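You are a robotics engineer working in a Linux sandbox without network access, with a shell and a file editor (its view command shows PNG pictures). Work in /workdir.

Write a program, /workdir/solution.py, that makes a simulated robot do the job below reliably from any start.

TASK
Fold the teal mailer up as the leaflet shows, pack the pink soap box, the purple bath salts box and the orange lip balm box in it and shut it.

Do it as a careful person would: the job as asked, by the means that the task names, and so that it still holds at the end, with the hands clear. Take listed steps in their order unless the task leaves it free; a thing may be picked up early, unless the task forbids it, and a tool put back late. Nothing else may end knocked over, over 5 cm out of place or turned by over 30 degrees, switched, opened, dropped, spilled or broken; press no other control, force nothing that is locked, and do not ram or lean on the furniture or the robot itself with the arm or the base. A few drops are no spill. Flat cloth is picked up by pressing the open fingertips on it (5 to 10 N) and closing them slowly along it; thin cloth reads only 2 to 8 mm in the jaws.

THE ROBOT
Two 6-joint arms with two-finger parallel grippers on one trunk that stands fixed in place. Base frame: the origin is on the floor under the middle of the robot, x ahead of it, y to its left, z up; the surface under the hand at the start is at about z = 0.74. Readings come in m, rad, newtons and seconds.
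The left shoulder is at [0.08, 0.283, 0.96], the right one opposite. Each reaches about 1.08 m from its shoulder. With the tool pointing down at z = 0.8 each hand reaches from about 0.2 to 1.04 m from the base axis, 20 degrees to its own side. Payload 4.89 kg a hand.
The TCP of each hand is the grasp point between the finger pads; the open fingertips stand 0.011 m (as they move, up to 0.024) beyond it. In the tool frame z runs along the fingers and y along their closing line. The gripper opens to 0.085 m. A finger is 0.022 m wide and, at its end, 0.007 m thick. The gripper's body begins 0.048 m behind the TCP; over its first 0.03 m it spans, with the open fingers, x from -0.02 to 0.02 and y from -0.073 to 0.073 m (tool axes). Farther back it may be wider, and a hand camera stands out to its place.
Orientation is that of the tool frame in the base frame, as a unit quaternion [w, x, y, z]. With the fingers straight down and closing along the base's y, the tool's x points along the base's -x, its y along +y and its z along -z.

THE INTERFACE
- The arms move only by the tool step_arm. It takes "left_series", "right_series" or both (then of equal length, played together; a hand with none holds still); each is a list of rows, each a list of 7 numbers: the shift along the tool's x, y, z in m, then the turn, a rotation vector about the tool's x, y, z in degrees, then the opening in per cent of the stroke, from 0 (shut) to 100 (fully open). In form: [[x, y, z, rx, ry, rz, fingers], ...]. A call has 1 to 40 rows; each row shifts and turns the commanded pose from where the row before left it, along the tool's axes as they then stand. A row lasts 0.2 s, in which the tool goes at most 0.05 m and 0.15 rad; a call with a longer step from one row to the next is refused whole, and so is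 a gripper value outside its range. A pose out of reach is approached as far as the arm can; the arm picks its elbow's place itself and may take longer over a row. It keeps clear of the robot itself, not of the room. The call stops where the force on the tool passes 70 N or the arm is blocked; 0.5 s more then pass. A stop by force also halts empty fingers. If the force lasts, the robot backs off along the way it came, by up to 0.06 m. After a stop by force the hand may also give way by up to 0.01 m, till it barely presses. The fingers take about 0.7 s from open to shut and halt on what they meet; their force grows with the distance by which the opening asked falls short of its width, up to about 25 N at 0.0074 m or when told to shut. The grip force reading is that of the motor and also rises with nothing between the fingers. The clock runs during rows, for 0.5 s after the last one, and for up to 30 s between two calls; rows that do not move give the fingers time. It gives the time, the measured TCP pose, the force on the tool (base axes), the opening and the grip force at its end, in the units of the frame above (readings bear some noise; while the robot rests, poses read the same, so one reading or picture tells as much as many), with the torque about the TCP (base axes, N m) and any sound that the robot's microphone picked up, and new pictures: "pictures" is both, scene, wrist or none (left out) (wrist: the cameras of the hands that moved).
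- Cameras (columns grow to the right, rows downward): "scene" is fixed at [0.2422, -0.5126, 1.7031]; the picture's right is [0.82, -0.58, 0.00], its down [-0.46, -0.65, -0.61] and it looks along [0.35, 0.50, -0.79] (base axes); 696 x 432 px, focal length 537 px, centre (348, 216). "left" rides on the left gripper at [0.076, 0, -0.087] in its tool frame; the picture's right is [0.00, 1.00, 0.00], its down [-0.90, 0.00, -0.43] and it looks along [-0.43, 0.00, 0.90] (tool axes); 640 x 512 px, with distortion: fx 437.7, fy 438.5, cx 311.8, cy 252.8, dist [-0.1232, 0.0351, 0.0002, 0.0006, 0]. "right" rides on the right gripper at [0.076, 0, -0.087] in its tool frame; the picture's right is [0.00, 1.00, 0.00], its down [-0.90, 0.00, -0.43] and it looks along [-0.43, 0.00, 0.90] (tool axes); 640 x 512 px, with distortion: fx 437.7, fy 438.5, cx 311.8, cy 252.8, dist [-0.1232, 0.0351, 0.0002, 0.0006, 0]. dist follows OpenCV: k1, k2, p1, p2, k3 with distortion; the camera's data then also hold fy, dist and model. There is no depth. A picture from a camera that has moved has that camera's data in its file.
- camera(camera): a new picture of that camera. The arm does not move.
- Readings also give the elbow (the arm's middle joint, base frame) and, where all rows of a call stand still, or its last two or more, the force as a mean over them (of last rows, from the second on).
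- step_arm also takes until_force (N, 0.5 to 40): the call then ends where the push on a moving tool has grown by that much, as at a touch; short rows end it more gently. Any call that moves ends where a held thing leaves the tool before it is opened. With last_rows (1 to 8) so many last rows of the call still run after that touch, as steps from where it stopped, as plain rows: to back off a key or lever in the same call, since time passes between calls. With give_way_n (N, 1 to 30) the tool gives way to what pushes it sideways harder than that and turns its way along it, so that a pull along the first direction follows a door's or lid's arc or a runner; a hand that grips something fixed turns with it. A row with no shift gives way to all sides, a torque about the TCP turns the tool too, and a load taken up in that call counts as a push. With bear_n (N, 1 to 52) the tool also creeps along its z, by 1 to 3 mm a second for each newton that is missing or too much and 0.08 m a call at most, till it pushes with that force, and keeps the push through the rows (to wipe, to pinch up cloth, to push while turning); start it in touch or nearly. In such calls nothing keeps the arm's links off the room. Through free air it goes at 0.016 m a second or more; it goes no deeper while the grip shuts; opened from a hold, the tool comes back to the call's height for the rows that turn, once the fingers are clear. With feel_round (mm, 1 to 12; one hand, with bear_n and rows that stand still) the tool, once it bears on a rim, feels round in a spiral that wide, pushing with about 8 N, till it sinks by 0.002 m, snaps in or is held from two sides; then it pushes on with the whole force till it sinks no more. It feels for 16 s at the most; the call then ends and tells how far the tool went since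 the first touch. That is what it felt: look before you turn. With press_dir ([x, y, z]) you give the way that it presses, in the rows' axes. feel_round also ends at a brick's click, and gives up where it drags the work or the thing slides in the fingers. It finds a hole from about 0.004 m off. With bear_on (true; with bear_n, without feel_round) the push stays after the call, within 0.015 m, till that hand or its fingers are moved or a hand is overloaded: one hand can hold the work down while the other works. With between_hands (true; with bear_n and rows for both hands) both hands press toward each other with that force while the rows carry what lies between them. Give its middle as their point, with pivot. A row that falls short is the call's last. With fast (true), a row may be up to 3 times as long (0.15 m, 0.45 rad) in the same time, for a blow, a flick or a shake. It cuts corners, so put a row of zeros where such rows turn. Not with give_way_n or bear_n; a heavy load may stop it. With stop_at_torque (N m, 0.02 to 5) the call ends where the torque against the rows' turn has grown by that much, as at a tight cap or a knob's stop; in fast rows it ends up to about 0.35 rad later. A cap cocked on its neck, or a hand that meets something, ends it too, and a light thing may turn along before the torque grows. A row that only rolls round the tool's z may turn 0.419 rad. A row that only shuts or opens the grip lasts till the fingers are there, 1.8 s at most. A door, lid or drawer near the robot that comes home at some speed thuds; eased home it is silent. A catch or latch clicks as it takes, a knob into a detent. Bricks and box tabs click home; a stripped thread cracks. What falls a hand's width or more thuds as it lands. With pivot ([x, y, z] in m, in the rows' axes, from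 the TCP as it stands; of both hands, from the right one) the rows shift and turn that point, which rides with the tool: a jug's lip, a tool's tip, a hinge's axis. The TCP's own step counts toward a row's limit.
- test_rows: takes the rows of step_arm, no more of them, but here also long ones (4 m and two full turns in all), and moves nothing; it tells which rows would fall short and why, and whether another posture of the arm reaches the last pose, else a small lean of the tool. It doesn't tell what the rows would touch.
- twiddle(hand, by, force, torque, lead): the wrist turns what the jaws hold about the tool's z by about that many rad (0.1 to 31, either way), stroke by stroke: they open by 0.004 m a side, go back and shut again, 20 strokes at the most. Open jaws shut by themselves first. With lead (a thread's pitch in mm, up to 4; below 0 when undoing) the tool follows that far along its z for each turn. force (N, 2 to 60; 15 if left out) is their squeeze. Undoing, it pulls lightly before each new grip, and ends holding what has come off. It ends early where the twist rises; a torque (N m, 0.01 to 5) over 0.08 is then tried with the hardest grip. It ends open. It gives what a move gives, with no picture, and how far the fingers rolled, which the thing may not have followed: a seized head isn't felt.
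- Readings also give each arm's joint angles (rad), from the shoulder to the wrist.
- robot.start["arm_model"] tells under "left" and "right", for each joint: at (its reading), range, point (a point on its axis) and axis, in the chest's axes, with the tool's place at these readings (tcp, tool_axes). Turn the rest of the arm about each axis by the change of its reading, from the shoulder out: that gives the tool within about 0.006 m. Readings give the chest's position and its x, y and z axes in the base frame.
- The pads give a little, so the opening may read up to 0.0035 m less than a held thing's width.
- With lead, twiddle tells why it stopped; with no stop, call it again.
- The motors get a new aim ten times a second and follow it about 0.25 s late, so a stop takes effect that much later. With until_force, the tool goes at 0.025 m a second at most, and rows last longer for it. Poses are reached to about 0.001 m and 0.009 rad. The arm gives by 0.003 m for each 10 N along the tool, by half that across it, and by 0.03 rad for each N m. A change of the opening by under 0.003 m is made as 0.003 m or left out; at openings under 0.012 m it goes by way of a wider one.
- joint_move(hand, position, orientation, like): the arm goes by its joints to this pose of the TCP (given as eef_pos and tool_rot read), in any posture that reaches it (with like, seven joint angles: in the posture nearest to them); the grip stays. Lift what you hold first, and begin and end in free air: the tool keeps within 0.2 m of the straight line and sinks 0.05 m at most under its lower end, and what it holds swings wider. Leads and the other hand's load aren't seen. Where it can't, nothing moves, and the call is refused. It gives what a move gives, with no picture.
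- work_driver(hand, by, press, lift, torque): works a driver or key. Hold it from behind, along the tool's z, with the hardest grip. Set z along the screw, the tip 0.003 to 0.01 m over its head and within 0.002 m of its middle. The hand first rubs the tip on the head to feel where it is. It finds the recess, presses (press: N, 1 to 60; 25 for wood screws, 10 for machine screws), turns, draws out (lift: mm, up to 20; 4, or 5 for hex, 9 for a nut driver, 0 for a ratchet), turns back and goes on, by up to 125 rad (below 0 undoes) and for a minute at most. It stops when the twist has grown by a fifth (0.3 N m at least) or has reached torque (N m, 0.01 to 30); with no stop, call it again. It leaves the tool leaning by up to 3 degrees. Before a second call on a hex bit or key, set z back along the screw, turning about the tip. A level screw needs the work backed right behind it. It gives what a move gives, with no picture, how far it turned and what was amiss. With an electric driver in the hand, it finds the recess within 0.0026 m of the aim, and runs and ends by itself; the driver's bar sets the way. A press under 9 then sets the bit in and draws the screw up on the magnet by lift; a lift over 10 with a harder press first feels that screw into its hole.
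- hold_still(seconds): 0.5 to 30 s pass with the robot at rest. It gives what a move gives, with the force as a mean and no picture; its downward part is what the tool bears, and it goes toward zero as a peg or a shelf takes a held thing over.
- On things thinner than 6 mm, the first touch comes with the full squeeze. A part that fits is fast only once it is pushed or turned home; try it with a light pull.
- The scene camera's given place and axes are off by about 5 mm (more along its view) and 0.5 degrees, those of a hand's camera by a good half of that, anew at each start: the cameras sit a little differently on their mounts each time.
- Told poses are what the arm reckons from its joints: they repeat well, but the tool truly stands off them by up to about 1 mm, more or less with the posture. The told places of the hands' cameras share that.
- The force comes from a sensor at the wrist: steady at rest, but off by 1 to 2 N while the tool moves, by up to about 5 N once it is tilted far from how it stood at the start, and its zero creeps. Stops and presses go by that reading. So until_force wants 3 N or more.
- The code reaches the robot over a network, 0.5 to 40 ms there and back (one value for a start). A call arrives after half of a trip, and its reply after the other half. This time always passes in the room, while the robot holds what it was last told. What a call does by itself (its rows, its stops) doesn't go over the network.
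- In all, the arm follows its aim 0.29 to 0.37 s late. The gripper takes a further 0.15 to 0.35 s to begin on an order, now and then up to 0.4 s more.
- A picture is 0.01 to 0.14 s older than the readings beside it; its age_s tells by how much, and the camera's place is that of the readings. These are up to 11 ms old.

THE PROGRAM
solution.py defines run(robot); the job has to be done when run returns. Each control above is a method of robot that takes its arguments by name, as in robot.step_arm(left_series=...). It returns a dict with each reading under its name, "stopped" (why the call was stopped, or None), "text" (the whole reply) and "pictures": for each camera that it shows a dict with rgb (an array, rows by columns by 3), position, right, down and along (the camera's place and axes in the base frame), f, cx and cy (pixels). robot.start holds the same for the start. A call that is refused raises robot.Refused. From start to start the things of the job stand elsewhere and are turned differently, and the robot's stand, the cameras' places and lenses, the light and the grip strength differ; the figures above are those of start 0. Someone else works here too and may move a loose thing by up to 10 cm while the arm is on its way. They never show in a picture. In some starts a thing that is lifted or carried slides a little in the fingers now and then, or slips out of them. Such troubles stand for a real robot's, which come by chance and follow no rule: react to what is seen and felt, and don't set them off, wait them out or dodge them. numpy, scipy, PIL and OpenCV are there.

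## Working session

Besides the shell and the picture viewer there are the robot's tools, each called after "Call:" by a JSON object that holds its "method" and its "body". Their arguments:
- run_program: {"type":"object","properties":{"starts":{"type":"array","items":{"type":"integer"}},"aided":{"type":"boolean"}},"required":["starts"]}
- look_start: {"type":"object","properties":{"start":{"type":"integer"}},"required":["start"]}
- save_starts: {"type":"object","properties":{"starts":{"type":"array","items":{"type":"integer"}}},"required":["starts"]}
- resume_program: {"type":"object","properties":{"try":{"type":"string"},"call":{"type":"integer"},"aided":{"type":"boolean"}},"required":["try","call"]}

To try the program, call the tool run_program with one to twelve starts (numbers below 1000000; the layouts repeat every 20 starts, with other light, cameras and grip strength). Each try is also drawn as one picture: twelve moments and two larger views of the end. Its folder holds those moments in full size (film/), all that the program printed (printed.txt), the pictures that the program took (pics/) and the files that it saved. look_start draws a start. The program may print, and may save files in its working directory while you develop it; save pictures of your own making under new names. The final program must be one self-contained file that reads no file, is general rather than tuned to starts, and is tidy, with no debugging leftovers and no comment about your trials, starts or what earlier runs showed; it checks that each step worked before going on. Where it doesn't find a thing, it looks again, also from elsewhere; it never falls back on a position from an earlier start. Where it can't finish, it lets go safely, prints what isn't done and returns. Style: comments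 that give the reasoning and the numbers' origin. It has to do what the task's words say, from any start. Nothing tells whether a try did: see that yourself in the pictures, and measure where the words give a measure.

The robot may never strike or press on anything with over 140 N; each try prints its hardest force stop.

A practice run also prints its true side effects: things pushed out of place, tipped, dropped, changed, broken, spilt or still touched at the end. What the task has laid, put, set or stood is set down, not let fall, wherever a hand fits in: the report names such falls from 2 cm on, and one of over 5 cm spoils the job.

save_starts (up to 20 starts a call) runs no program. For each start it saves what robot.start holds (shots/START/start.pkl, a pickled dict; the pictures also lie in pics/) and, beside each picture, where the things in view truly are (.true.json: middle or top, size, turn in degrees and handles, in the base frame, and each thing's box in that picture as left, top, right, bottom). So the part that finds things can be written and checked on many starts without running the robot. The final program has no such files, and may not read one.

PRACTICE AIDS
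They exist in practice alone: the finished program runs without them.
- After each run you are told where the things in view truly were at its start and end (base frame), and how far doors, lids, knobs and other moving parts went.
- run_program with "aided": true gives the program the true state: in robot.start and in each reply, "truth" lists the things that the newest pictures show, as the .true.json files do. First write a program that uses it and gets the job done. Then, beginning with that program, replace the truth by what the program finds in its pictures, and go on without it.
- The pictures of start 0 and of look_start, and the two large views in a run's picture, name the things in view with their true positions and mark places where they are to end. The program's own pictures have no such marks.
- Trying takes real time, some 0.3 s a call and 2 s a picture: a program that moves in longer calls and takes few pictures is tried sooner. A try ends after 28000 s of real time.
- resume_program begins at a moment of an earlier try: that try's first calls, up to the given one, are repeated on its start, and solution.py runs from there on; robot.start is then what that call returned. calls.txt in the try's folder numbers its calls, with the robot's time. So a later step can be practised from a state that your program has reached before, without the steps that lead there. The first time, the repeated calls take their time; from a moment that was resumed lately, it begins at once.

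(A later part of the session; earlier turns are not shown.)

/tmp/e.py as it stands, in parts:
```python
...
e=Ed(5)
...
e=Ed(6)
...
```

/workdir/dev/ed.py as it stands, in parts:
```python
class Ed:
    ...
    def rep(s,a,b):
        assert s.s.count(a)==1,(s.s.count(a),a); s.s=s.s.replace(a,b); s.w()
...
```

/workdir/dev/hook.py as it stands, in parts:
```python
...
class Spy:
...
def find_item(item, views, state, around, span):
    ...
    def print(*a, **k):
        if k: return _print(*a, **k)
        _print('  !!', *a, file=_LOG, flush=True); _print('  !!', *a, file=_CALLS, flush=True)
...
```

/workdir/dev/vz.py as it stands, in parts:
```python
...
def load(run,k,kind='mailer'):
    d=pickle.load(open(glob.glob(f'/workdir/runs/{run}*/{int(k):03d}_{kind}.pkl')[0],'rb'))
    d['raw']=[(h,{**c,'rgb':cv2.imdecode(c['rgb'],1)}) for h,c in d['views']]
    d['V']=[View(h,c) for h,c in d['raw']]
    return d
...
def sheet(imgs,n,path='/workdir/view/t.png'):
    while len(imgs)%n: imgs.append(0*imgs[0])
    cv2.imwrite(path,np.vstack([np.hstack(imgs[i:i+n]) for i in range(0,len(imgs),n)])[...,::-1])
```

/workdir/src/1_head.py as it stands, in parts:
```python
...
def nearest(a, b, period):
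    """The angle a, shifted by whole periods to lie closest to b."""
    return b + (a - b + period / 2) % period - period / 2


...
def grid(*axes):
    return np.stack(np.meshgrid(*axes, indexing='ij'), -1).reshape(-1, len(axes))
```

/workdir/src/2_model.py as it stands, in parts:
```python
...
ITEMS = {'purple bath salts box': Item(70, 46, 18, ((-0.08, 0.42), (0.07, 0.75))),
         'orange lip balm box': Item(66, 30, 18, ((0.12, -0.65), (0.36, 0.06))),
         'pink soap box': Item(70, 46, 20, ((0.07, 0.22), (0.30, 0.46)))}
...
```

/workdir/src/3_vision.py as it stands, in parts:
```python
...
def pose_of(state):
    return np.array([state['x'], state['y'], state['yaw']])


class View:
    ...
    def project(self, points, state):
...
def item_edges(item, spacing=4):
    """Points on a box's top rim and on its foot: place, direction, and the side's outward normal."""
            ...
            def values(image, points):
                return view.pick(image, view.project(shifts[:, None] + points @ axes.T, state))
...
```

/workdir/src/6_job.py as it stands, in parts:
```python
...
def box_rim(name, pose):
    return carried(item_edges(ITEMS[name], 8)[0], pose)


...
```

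```bash
cd /workdir && for s in 6 10; do echo START $s; sed -n '/== pack the purple/,/== fold the right wing/p' runs/061_start$s/moves.txt | grep "carry\|item\|==\|!!\|held\|pack:" | cut -c1-165 | head -48; done
```

```text
START 6
== pack the purple bath salts box [243] 595s
  item 19 purple span 130: (824.5 -67.4 28.5) err(8.5 -12.4 0.5)
  !! pack the purple bath salts box: the fingers met something above the table
== pack the purple bath salts box [253] 620s
  item 22 purple span 130: (816.6 -52.7 28.0) err(-0.4 2.3 0.0)
    held w45.7 f6.6
[261] 640s carry: R(45.8 1.4 30.3) F(0.3 -1.1 -1.1) w45.7 | M(-7 2 3) 
[262] 641s carry: R(45.8 1.7 16.6) F(0.2 -1.1 -1.0) w45.7 | M(-7 2 3) 
[263] 642s carry: R(45.7 1.8 16.6) F(-0.6 -0.9 -0.3) w57.2 | M(-2 1 3) 
[264] 644s pack: R(40.1 -49.5 180.6) F(0.2 -0.2 -0.7) w57.2 | M(-2 1 3) 
  item 24 purple span 90: (619.6 36.6 5.3) err(0.6 0.6 0.3)
== pack the orange lip balm box [268] 648s
  item 26 orange span 130: (828.8 -171.6 140.8) err(0.8 2.4 -0.2)
    held w29.5 f6.7
[276] 670s carry: R(-53.8 0.5 26.4) F(0.1 0.3 -1.4) w29.5 | M(2 -1 1) 
[277] 672s carry: R(-53.5 0.7 12.7) F(-0.4 0.7 -0.6) w29.5 | M(1 -0 0) 
[278] 673s carry: R(-53.5 0.7 12.7) F(-0.4 0.6 -0.9) w41.0 | M(1 -0 0) 
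[279] 675s pack: R(39.5 -50.7 180.4) F(-0.4 0.2 -0.9) w41.0 | M(1 -0 0) flap=11 
  item 28 orange span 90: (611.0 145.5 6.6) err(1.0 1.5 -0.4)
== pack the pink soap box [283] 679s
  item 30 pink span 130: (941.6 460.5 50.8) err(1.6 0.5 -0.2)
  item 31 pink span 130: (942.1 460.4 50.9) err(2.1 0.4 -0.1)
    held w46.1 f17.8
[294] 700s carry: L(914.6 440.4 22.7) F(1.1 -0.6 -0.7) w46.1 |  
[295] 701s carry: L(915.1 440.6 8.5) F(-0.1 0.0 -0.9) w46.1 |  
[296] 703s carry: L(915.2 440.7 8.6) F(-0.2 0.0 -0.3) w62.3 |  
== pack the pink soap box [300] 709s
  item 34 pink span 130: (914.8 438.1 50.3) err(1.8 0.1 -0.7)
    held w46.1 f17.4
[308] 728s carry: L(-264.7 92.7 36.5) F(0.5 -0.5 0.4) w41.8 | M(2 -1 -0) stopped in row 9 (left hand): the held thing left the tool; the commanded p
  !! pack the pink soap box: stopped in row 9 (left hand): the held thing left the tool; the commanded pose is now the measured one
== pack the pink soap box [312] 733s
  item 37 pink span 130: (772.2 397.1 32.2) err(4.2 2.1 0.2)
    held w46.1 f18.0
[320] 754s carry: L(-8.9 2.3 21.8) F(1.0 0.2 1.1) w46.1 | M(2 -0 -0) 
[321] 755s carry: L(-8.7 2.3 14.8) F(0.5 0.5 -0.1) w46.1 | M(2 -0 -0) stopped in row 4 (left hand): the force on the tool changed by as much as w
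[322] 757s carry: L(-8.7 2.3 14.8) F(0.3 0.4 0.6) w50.4 | M(2 -0 -0) 
[323] 759s pack: L(-39.0 -49.6 180.0) F(0.5 0.4 0.4) w50.4 | M(2 -0 -0) 
  item 39 pink span 90: (613.8 97.6 8.5) err(1.8 -1.4 0.5)
== fold the right wing in [327] 763s
START 10
== pack the purple bath salts box [332] 794s
  item 26 purple span 130: (820.9 -5.2 146.5) err(-3.1 -3.2 0.5)
    held w45.6 f7.4
[340] 820s carry: L(-220.4 360.4 35.7) F(-0.0 -0.1 0.0) w42.8 | M(-1 -1 -1) stopped in row 10 (left hand): the held thing left the tool; the commanded 
  !! pack the purple bath salts box: stopped in row 10 (left hand): the held thing left the tool; the commanded pose is now the measured one
== pack the purple bath salts box [344] 825s
  item 29 purple span 130: none
  item 30 purple span 600: (817.0 169.2 146.2) err(-2.0 -0.8 0.2)
    held w45.6 f5.1
[361] 860s carry: L(44.6 1.8 26.3) F(0.3 -0.1 0.0) w45.6 | M(-1 5 -3) 
[362] 862s carry: L(45.5 2.5 15.2) F(-0.1 -0.5 -0.6) w45.6 | M(-1 5 -3) 
[363] 863s carry: L(45.5 2.5 15.2) F(0.1 -0.3 -0.2) w57.1 | M(-1 5 -3) 
[364] 865s pack: L(-40.8 -50.7 179.4) F(-0.2 0.0 0.0) w57.1 | M(-1 5 -3) flap=14 
  item 32 purple span 90: (463.8 39.4 1.0) err(-0.2 -1.6 -0.0)
== pack the orange lip balm box [368] 869s
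  item 34 orange span 130: (638.4 -147.4 27.7) err(-0.6 -0.4 0.7)
    held w29.5 f6.4
[376] 890s carry: R(-53.1 3.0 25.8) F(0.4 1.2 -0.5) w29.5 | M(-13 4 4) 
[377] 891s carry: R(-53.3 3.2 12.9) F(0.6 1.6 0.3) w29.5 | M(-13 4 4) 
[378] 892s carry: R(-53.3 3.2 12.9) F(0.6 1.7 0.3) w41.3 | M(-13 4 4) 
[379] 894s pack: R(39.7 -48.5 179.4) F(-0.5 0.9 0.0) w41.3 | M(-13 4 4) 
  item 36 orange span 90: (469.9 138.6 -1.3) err(-0.1 -1.4 0.7)
== pack the pink soap box [383] 898s
  item 38 pink span 130: (781.6 418.6 144.3) err(-0.4 -1.4 0.3)
    held w46.0 f18.5
[391] 922s carry: L(-8.4 1.9 25.1) F(0.7 -0.4 10.9) w46.0 | M(3 4 -4) 
[392] 923s carry: L(-9.0 2.1 23.4) F(0.4 0.2 -0.1) w46.8 | M(3 4 -4) stopped in row 3 (left hand): the force on the tool changed by as much as w
[393] 924s carry: L(-9.0 2.0 23.6) F(0.8 0.3 0.6) w49.9 | M(3 4 -4) 
[394] 926s pack: L(-41.0 -50.5 180.1) F(0.3 -0.7 0.4) w49.9 | M(3 4 -4) 
  item 40 pink span 90: (476.5 98.2 179.7) err(2.5 -3.8 -0.3)
== fold the right wing in [398] 930s
```

```bash
cd /workdir && sed -n '1,75p' src/3_vision.py; sed -n '/^def item_edges/,/^class Table/p' src/3_vision.py
```

```text
# ------------------------------------------------------------------ pictures
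# A state is a dict of numbers: 'x', 'y', 'yaw', an angle for each hinge, and under (hand, 0..5)
# the shift and turn by which that hand's camera sits off its told place.

MOUNT_SPREAD = {(hand, k): 3.0 if k < 3 else 0.3 for hand in SIDE for k in range(6)}   # as told


def pose_of(state):
    return np.array([state['x'], state['y'], state['yaw']])


class View:
    """One picture of a hand camera, taken with the fingers shut."""

    def __init__(self, hand, picture):
        self.hand = hand
        self.eye = np.asarray(picture['position']) * 1000 - TABLE * Z
        self.axes = np.column_stack([picture[k] for k in ('right', 'down', 'along')])
        self.focal = np.array([picture['f'], picture.get('fy', picture['f'])])
        self.centre = np.array([picture['cx'], picture['cy']])
        self.dist = picture.get('dist', np.zeros(5))
        rgb = cv2.GaussianBlur(picture['rgb'].astype(np.float32), (0, 0), 0.8)
        red, green, blue = np.moveaxis(rgb, -1, 0)
        self.log = np.log(rgb + 8)
        self.tint = self.log[..., [0, 2]] - self.log[..., [1]]

        # The own gripper covers the picture below this line (in focal lengths from the centre).
        rows, columns = np.indices(red.shape)
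        self.clear = (rows - self.centre[1]) / self.focal[1] < np.interp(
            np.abs(columns - self.centre[0]) / self.focal[0], [0.1, 0.17, 0.32, 0.8], [0.05, 0.26, 0.26, 0.57])
        self.clear[:2] = self.clear[:, :2] = self.clear[:, -2:] = False

        # Ratios of the colours hold in light and shade: the card reads 0.4 to 0.8, wood about -0.3.
        tealness = np.clip((np.minimum(green, blue) - red) / (np.maximum(green, blue) + 6), -0.3, 0.4)
        teal = (tealness > 0.25) & (np.abs(self.tint[..., 1] + 0.05) < 0.22) & self.clear
        self.card = np.dstack([tealness, self.log[..., 1]])
        # Dull or dark places may be the other hand, and say nothing about what lies behind it.
        dull = (np.ptp(rgb, axis=-1) < 0.15 * rgb.max(-1) + 5) | (rgb.max(-1) < 50)
        self.vote = np.where(teal, 1, np.where(dull | ~self.clear, 0, -1)).astype(np.float32)
        self.coarse_vote = self.vote[::2, ::2].copy()

        # The table is the warmest large thing in view. Taking tint and brightness against it
        # removes the colour cast and the exposure.
        warmth = (red - blue) * self.clear
        table = warmth >= 0.75 * np.percentile(warmth, 97)
        self.tint -= np.median(self.tint[table], 0)
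        self.lit = self.clear & (self.log[..., 0] > np.median(self.log[table][:, 0]) - 0.55)
        # The holes in the fluting of a cut edge are dark and not teal.
        self.holes = cv2.dilate(np.uint8(self.clear & ~self.lit & (tealness < 0.1)), np.ones((5, 5)))
        self.wood = self.lit & (np.abs(self.tint[..., 0]) < 0.09) & (np.abs(self.tint[..., 1]) < 0.13)

    def pose(self, state):
        mount = np.array([state[self.hand, k] for k in range(6)])
        return self.eye + self.axes @ mount[:3], self.axes @ turn(mount[3:], 1)

    def project(self, points, state):
        eye, axes = self.pose(state)
        seen = (points - eye) @ axes
        x, y = np.moveaxis(np.clip(seen[..., :2] / np.maximum(seen[..., 2:], 1), -1.5, 1.5), -1, 0)
        k1, k2, p1, p2, k3 = self.dist
        r2 = x * x + y * y
        scale = 1 + r2 * (k1 + r2 * (k2 + r2 * k3))
        return self.centre + self.focal * np.stack([x * scale + 2 * p1 * x * y + p2 * (r2 + 2 * x * x),
                                                    y * scale + 2 * p2 * x * y + p1 * (r2 + 2 * y * y)], -1)

    @staticmethod
    def pick(image, pixels):
        """The image's values at the nearest pixels, or at its border for those outside."""
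        index = np.rint(np.clip(pixels, 0, (image.shape[1] - 1, image.shape[0] - 1))).astype(int)
        return image[index[..., 1], index[..., 0]]

    def crossings(self, points, along, shading, state, offsets):
        """Look across edges. Gives their pixels, their inward normals, and for each of the offsets along the
        normal how much the picture looks like such an edge there (0 to 1). At an edge of the card the teal
        begins, or (weighted by shading) it gets lighter or darker; with no shading, any change of colour counts."""
def item_edges(item, spacing=4):
    """Points on a box's top rim and on its foot: place, direction, and the side's outward normal."""
    rows = []
    for out, reach, half in ((U, item.length, item.width), (V, item.width, item.length)):
        for sign in (1, -1):
            along = np.cross(Z, sign * out)
            for s in np.arange(-half / 2 + 3, half / 2 - 2, spacing):
                place = sign * out * reach / 2 + s * along
                rows += [(place + item.height * Z, along, 0 * Z), (place, along, sign * out)]
    return [np.array(column) for column in zip(*rows)]


def find_item(item, views, state, around, span):
    """Pose (x, y, yaw) of a box within span of a place, or None."""
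    masks = [np.float32(((view.tint > item.tint[0]) & (view.tint < item.tint[1])).all(-1) & view.lit)
             for view in views]
    card = panel_frames(state)

    # First the patch of its colour, seen at the height of its top.
    ticks = np.arange(-span, span + 1, 3.0)
    cells = grid(around[0] + ticks, around[1] + ticks, [item.height])
    patches = [view.pick(mask, view.project(cells, state)) for view, mask in zip(views, masks)]
    cover = cv2.GaussianBlur(np.max(patches, 0).reshape(len(ticks), -1), (0, 0), 3.5)
    if cover.max() < 0.3:
        return None
    middle = cells[np.argmax(cover)] * (1, 1, 0)

    # Then the rectangle of its top, which has to have edges all round and that colour within.
    place, along, outward = item_edges(item)
    rim = ~outward.any(1)
    inside = grid(*(np.linspace(-0.42, 0.42, 6) * size for size in item[:2]), [item.height])
    shifts = middle + grid(np.arange(-20, 21, 2.0), np.arange(-20, 21, 2.0), [0])
    best = (-1, None)
    for yaw in range(0, 180, 5):
        axes, score = turn(Z, yaw), np.zeros(len(shifts))
        for view, mask in zip(views, masks):
            def values(image, points):
                return view.pick(image, view.project(shifts[:, None] + points @ axes.T, state))
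            across = 2 * np.cross(along[rim], Z)
            jump = np.linalg.norm(values(view.log, place[rim] + across) - values(view.log, place[rim] - across), axis=-1)
            score += (jump / (jump + 0.25) * values(view.clear, place[rim])).mean(1) + 0.7 * values(mask, inside).mean(1)
        if score.max() > best[0]:
            best = score.max(), dict(zip('xyz', shifts[np.argmax(score)]), yaw=yaw)

    def outline(pose, eye):
        def placed(trial, points=place):
            return points @ turn(Z, trial['yaw']).T + (trial['x'], trial['y'], trial['z'])
        axes = turn(Z, pose['yaw'])
        shows = rim | ((unit(eye - placed(pose)) * (outward @ axes.T)).sum(1) > 0.15)
        shows &= ~behind_card(card, eye, placed(pose) + 2 * CARD * Z * ~rim[:, None])
        return (lambda trial: placed(trial, place[shows])), along[shows] @ axes.T, None

    pose = fit_edges({**state, **best[1]}, {'x': 5, 'y': 5, 'z': 1, 'yaw': 5}, views, outline, (5, 3, 2))
    return pose_of(pose)


# ------------------------------------------------------------------ the table

class Table:
```

```bash
cd /workdir && cat dev/vz.py; sed -n '75,140p' src/3_vision.py; ls runs/0{5,6}*/*_item.pkl | wc -l
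```

```text
import glob,pickle,time,sys
exec('\n'.join(open(f).read() for f in sorted(glob.glob('/workdir/src/*.py'))))
np.set_printoptions(precision=1,suppress=True,linewidth=200)
SHORT = {n: {'front wall': 'F', 'back wall': 'B', 'lid': 'lid', 'flap': 'flap'}.get(n) or n[0].upper() + {'outer wall': 'o', 'wall top': 't', 'inner wall': 'i', 'back ear': 'Be', 'front ear': 'Fe', 'wing': 'w'}[n.split(' ', 1)[1]] for n in HINGES}
TNAME = {n: 'teal mailer ' + n.replace('flap', 'tuck flap').replace(' wing', ' lid wing') for n in HINGES}
def load(run,k,kind='mailer'):
    d=pickle.load(open(glob.glob(f'/workdir/runs/{run}*/{int(k):03d}_{kind}.pkl')[0],'rb'))
    d['raw']=[(h,{**c,'rgb':cv2.imdecode(c['rgb'],1)}) for h,c in d['views']]
    d['V']=[View(h,c) for h,c in d['raw']]
    return d
def is_locked(state, side): return state[side + ' outer wall'] > 80 and state[side + ' wall top'] + state[side + ' inner wall'] > 166
def overlay(d,i,state,col=(255,0,0),img=None):
    v=d['V'][i]; img=d['raw'][i][1]['rgb'].copy() if img is None else img
    place,along,_=mailer_outline(state,v.pose(state)[0])
    for p in v.project(place(state),state): cv2.circle(img,tuple(int(round(x)) for x in p),1,col,-1) if 0 else img.__setitem__((int(np.clip(round(p[1]),0,511)),int(np.clip(round(p[0]),0,639))),col)
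    return img
def sheet(imgs,n,path='/workdir/view/t.png'):
    while len(imgs)%n: imgs.append(0*imgs[0])
    cv2.imwrite(path,np.vstack([np.hstack(imgs[i:i+n]) for i in range(0,len(imgs),n)])[...,::-1])
        begins, or (weighted by shading) it gets lighter or darker; with no shading, any change of colour counts."""
        pixels = self.project(points, state)
        tangent = unit(self.project(points + along, state) - pixels)
        normal = tangent[:, ::-1] * (1, -1)
        places = np.float32(pixels[:, None] + offsets[:, None] * normal[:, None])

        def slope(image):
            return sum(sign * cv2.remap(image, np.float32(places + (sign * normal + aside * tangent)[:, None]),
                                        None, cv2.INTER_LINEAR, borderMode=cv2.BORDER_REPLICATE)
                       for sign in (1, -1) for aside in (-1, 1)) / 2

        if shading is None:
            strength = np.linalg.norm(slope(self.log), axis=-1)
        else:
            teal, light = np.moveaxis(slope(self.card), -1, 0)
            teal_there = self.pick(self.card, places + 2 * normal[:, None])[..., 0] > 0.2
            strength = np.maximum(teal, 0) + shading[:, None] * np.abs(light) * teal_there
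        return pixels, normal, strength / (strength + 0.15) * self.pick(self.clear, places)


def fit_edges(state, spread, views, outline, reaches):
    """Adjust the numbers named in spread (with how far off each may be) till the outline lies on the
    edges in the pictures. Each round searches a shorter way (reaches, in pixels) across the edges."""
    names, sigma = list(spread), np.array(list(spread.values()), float)
    start, change = dict(state), np.zeros(len(spread))

    def changed(by):
        return {**start, **{name: start[name] + d for name, d in zip(names, by * sigma)}}

    for reach in reaches:
        state, offsets, matches, weights = changed(change), np.linspace(-reach, reach, 8 * reach + 1), [], []
        for view in views:
            place, along, shading = outline(state, view.pose(state)[0])
            if len(along):
                pixels, normal, strength = view.crossings(place(state), along, shading, state, offsets)
                best = np.argmax(strength * (1 - 0.15 * (offsets / reach) ** 2), 1)
                matches.append((view, place, pixels + offsets[best, None] * normal, normal))
                weights.append(np.clip(strength.max(1) - 0.15, 0, 1) * (np.abs(offsets[best]) < reach))
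        if not matches:
            break

        def misses(by):
            trial = changed(by)
            return np.concatenate([((view.project(place(trial), trial) - target) * normal).sum(1)
                                   for view, place, target, normal in matches])

        miss = misses(change)
        slopes = np.column_stack([(misses(change + 0.01 * e) - miss) / 0.01 for e in np.eye(len(names))])
        step = np.zeros(len(names))
        for tolerance in (reach / 2, reach / 3, reach / 4, reach / 4):    # wrong matches lose their say
            weight = np.concatenate(weights) / (1 + ((miss + slopes @ step) / tolerance) ** 2) ** 2
            step = -np.linalg.solve(slopes.T * weight @ slopes + np.eye(len(names)),
                                    slopes.T * weight @ miss + change)
        change += step
    return changed(change)


# ------------------------------------------------------------------ finding the mailer

def mailer_outline(state, eye):
    """The edges of the card that the eye sees, on the faces that are turned toward it."""
    frames = panel_frames(state)
    toward = np.einsum('ni,nij->nj', unit(eye - folded(frames, EDGE_PANEL, EDGE_PLACE)), frames[0][EDGE_PANEL])
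    facing = np.sign(toward[:, 2])
    flat = EDGE_PLACE + facing[:, None] * CARD / 2 * Z
    bend = np.array([0] + [state[name] for name in HINGES])[EDGE_HINGE]
80
```

```bash
cd /workdir && cat > dev/it.py <<'EOF'
"""offline find_item test on all saved item looks"""
exec(open('/workdir/dev/vz.py').read())
import os
rows=[]; imgs=[]
for f in sorted(glob.glob('/workdir/runs/0*/*_item.pkl')):
    run,k=f.split('/')[-2],int(f.split('/')[-1][:3])
    if len(sys.argv)>1 and run<sys.argv[1]: continue
    d=pickle.load(open(f,'rb')); name=d['name']; t=d['truth'].get(name)
    if not t or name not in d['fresh'] or (d['span']==600 and not os.environ.get('ALL')): continue
    true=np.array([t['centre'][0]*1000,t['centre'][1]*1000,t['yaw']])
    if np.abs(true[:2]-d['around']).max()>d['span']: continue
    d=load(run,k,'item'); t0=time.time(); got=find_item(ITEMS[name],d['V'],d['state'],d['around'],d['span'])
    if got is None: print(run,k,name[:6],d['span'],'NONE'); e=np.array([99,99,0])
    else:
        true[2]=nearest(true[2],got[2],180); e=got-true; rows.append((d['span'],np.hypot(*e[:2]),abs(e[2])))
    if np.hypot(*e[:2])>float(os.environ.get('TOL',4)) or abs(e[2])>3:
        print(run,k,name[:6],d['span'],e,'tilt',t.get('tilt'),f'{time.time()-t0:.1f}s')
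        v=d['V'][0]; img=d['raw'][0][1]['rgb'].copy(); c=v.project(np.array([*true[:2],10]),d['state'])
        img=cv2.warpAffine(img,np.float32([[3,0,160-3*c[0]],[0,3,160-3*c[1]]]),(320,320))
        if got is not None:
            for p in v.project(box_rim(name,got),d['state']): cv2.circle(img,tuple(np.int32((p-c)*3+160)),1,(0,255,0),-1)
        imgs.append(img)
R=np.array(rows)
for s in np.unique(R[:,0]): r=R[R[:,0]==s]; print(s,len(r),'median',np.median(r[:,1:],0),'max',r[:,1:].max(0))
if imgs: sheet(imgs[:8],4)
EOF
OMP_NUM_THREADS=1 python dev/it.py
```

```text
055_start3 5 purple 130 [-4.7 -4.8  0.1] tilt 0 0.3s
055_start3 7 orange 130 [3.9 2.5 0. ] tilt 0 0.3s
060_start10 5 purple 130 [-4.9 -2.2  0.4] tilt 0 0.3s
060_start10 7 pink s 130 [-2.8 -3.5 -0.1] tilt 0 0.3s
060_start10 10 orange 130 [-1.2 -4.2 -0.1] tilt 0 0.2s
060_start3 5 purple 130 [-5.  -5.1  0.4] tilt 0 0.3s
061_start10 5 purple 130 [-4.9 -2.2  0.4] tilt 0 0.3s
061_start10 7 pink s 130 [-2.8 -3.6 -0.2] tilt 0 0.3s
061_start10 10 orange 130 [-1.  -4.2 -0.3] tilt 0 0.3s
061_start10 26 purple 130 [-3.1 -3.2  0.5] tilt 0 0.3s
061_start10 40 pink s 90 [ 2.5 -3.8 -0.3] tilt 30 0.6s
061_start4 7 pink s 130 [-9.8 -1.9 -0.8] tilt 0 0.4s
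061_start6 19 purple 130 [  8.5 -12.4   0.5] tilt 0 0.3s
90.0 9 median [1.6 0.3] max [4.5 0.7]
130.0 28 median [2.9 0.3] max [15.1  0.8]
```

View /workdir/view/t.png

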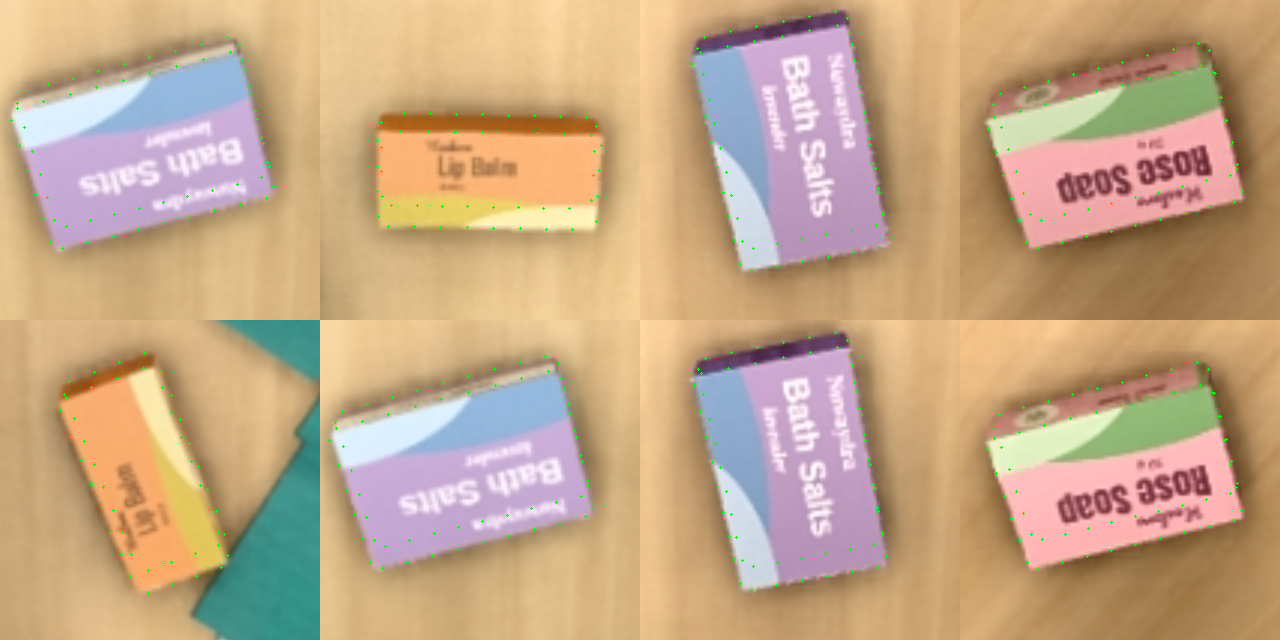

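```bash
cd /workdir && TOL=8 OMP_NUM_THREADS=1 python dev/it.py 061 && python -c "
import cv2; a=cv2.imread('/workdir/view/t.png'); cv2.imwrite('/workdir/view/t.png',a[:,:640])"
```

```text
061_start4 7 pink s 130 [-9.8 -1.9 -0.8] tilt 0 0.3s
061_start6 19 purple 130 [  8.5 -12.4   0.5] tilt 0 0.3s
90.0 6 median [1.7 0.4] max [4.5 0.7]
130.0 15 median [2.7 0.3] max [15.1  0.8]
```

View /workdir/view/t.png

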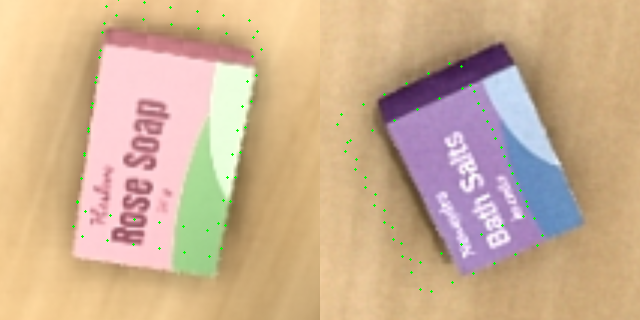

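```bash
cd /workdir && cat dev/ed.py && cat > /tmp/e1.py <<'EOF'
exec(open('/workdir/dev/ed.py').read())
e=Ed(3)
e.rep("""        self.wood = self.lit & (np.abs(self.tint[..., 0]) < 0.09) & (np.abs(self.tint[..., 1]) < 0.13)
""","""        like_wood = (np.abs(self.tint[..., 0]) < 0.09) & (np.abs(self.tint[..., 1]) < 0.13)
        self.wood = self.lit & like_wood
        self.other = np.float32(self.clear & ~like_wood & (tealness < 0.25))     # neither table nor mailer
""")
e.rep("""    # Then the rectangle of its top, which has to have edges all round and that colour within.
    place, along, outward = item_edges(item)
    rim = ~outward.any(1)
    inside = grid(*(np.linspace(-0.42, 0.42, 6) * size for size in item[:2]), [item.height])
""","""    # Then the rectangle of its top, which has to have edges all round and that colour within. The print
    # and the foot have edges too, so table or card has to lie all round the box and nowhere on it.
    place, along, outward = item_edges(item)
    rim = ~outward.any(1)
    inside = grid(*(np.linspace(-0.44, 0.44, 6) * size for size in item[:2]), [item.height])
""")
e.rep("""            score += (jump / (jump + 0.25) * values(view.clear, place[rim])).mean(1) + 0.7 * values(mask, inside).mean(1)
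""","""            side_shows = across @ axes.T @ (view.eye - middle) > 0
            beside = np.where(side_shows[:, None], place[~rim], place[rim]) + 2 * across
            score += ((jump / (jump + 0.25) * values(view.clear, place[rim])).mean(1) + 0.5 * values(mask, inside).mean(1)
                      + values(view.other, inside).mean(1) - values(view.other, beside).mean(1))
""")
EOF
python /tmp/e1.py && TOL=7.5 OMP_NUM_THREADS=1 python dev/it.py && ALL=1 TOL=9 OMP_NUM_THREADS=1 python dev/it.py 061 | tail -8
```

```text
class Ed:
    def __init__(s,n): import glob; s.p=glob.glob(f'/workdir/src/{n}_*.py')[0] if isinstance(n,int) else n; s.s=open(s.p).read()
    def sub(s,a,b,new):
        assert s.s.count(a)==1,(s.s.count(a),a); i=s.s.index(a); j=s.s.index(b,i) if b else len(s.s); s.s=s.s[:i]+new+s.s[j:]; s.w()
    def rep(s,a,b):
        assert s.s.count(a)==1,(s.s.count(a),a); s.s=s.s.replace(a,b); s.w()
    def w(s): open(s.p,'w').write(s.s)
061_start10 40 pink s 90 [ 3.3 24.5 -4.4] tilt 30 0.9s
061_start6 19 purple 130 [10.3  5.7  0.1] tilt 0 0.4s
90.0 9 median [1.7 0.2] max [24.7  4.4]
130.0 28 median [2.9 0.3] max [11.8  0.8]
061_start10 40 pink s 90 [ 3.3 24.5 -4.4] tilt 30 0.9s
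061_start6 19 purple 130 [10.3  5.7  0.1] tilt 0 0.4s
90.0 6 median [2.  0.3] max [24.7  4.4]
130.0 15 median [2.5 0.3] max [11.8  0.8]
600.0 10 median [3.9 0.5] max [6.2 1. ]
```

```bash
cd /workdir && cat > /tmp/t.py <<'EOF'
exec(open('/workdir/dev/vz.py').read())
imgs=[]
for run,k in (('061_start6',19),('061_start10',40)):
    d=load(run,k,'item'); name=d['name']; t=d['truth'][name]; true=np.array([t['centre'][0]*1000,t['centre'][1]*1000,t['yaw']])
    v=d['V'][0]; c=v.project(np.array([*true[:2],10]),d['state']); M=np.float32([[2,0,160-2*c[0]],[0,2,160-2*c[1]]]); print(c)
    item=ITEMS[name]; mask=((v.tint > item.tint[0]) & (v.tint < item.tint[1])).all(-1) & v.lit
    for im in (d['raw'][0][1]['rgb'],np.uint8(255*np.dstack([v.other,mask,~v.clear]))): imgs.append(cv2.warpAffine(im,M,(320,320)))
sheet(imgs,4)
EOF
python /tmp/t.py
```

```text
[435.5 285.1]
[303.6 155. ]
```

View /workdir/view/t.png

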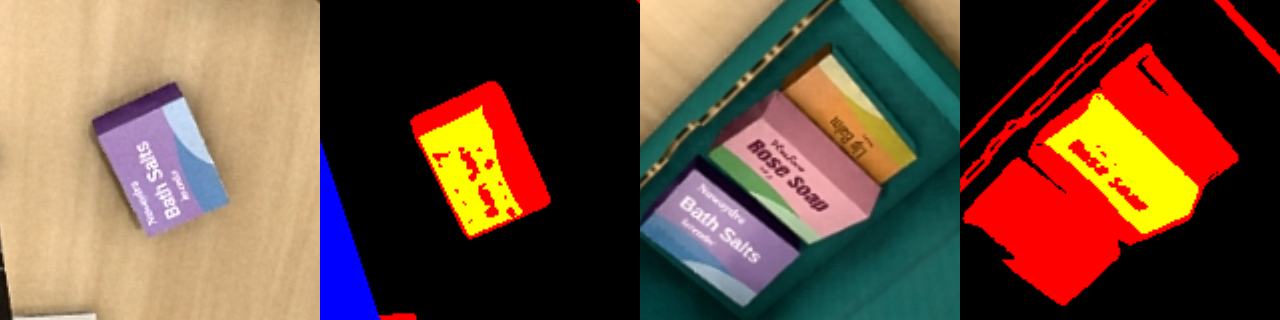

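```bash
cd /workdir && cat > /tmp/t.py <<'EOF'
exec(open('/workdir/dev/vz.py').read())
_f=fit_edges
def fit_edges(s,*a): print('coarse',pose_of(s),s['z']); r=_f(s,*a); print(pose_of(r),r['z']); return r
d=load('061_start6',19,'item'); name=d['name']; t=d['truth'][name]; print(t['centre'],t['yaw'],d['around'],d['V'][0].eye)
find_item(ITEMS[name],d['V'],d['state'],d['around'],d['span'])
EOF
python /tmp/t.py; grep -B3 -A3 "item 19" runs/061_start6/moves.txt | cut -c1-200; grep "purple" runs/061_start6/log.txt | head -3
```

```text
[0.816, -0.055, 0.749] -152.0 (np.float64(715.0), np.float64(-180.0)) [ 584.8 -179.3  388.7]
coarse [823. -50.  30.] 0.0
[826.3 -49.3  28.1] 0.1697968188932342
== pack the purple bath salts box [243] 595s
[244] 605s step_aside: L(419.7 308.3 297.2) F(-0.2 -0.8 0.8) |  
[245] 607s pictures: R(663.4 -180.6 280.3) F(-0.3 0.5 -0.6) |  
  item 19 purple span 130: (824.5 -67.4 28.5) err(8.5 -12.4 0.5)
  pick purple right span 46 cam -151 lean 0 at (824.5 -67.4 28.5)
[247] 609s step_aside: L(420.0 309.4 300.8) F(0.7 -0.8 0.2) |  
[248] 613s pick: R(823.2 -68.9 24.8) F(-0.1 0.3 -0.4) w70.6 |  
  item 2 purple span 600: (853.0 -7.6 53.5) err(-1.0 1.4 0.5)
  item 5 purple span 130: (856.6 -8.0 52.7) err(2.6 1.0 -0.3)
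  pick purple right span 46 cam -127 lean -15 at (856.6 -8.0 52.7)
```

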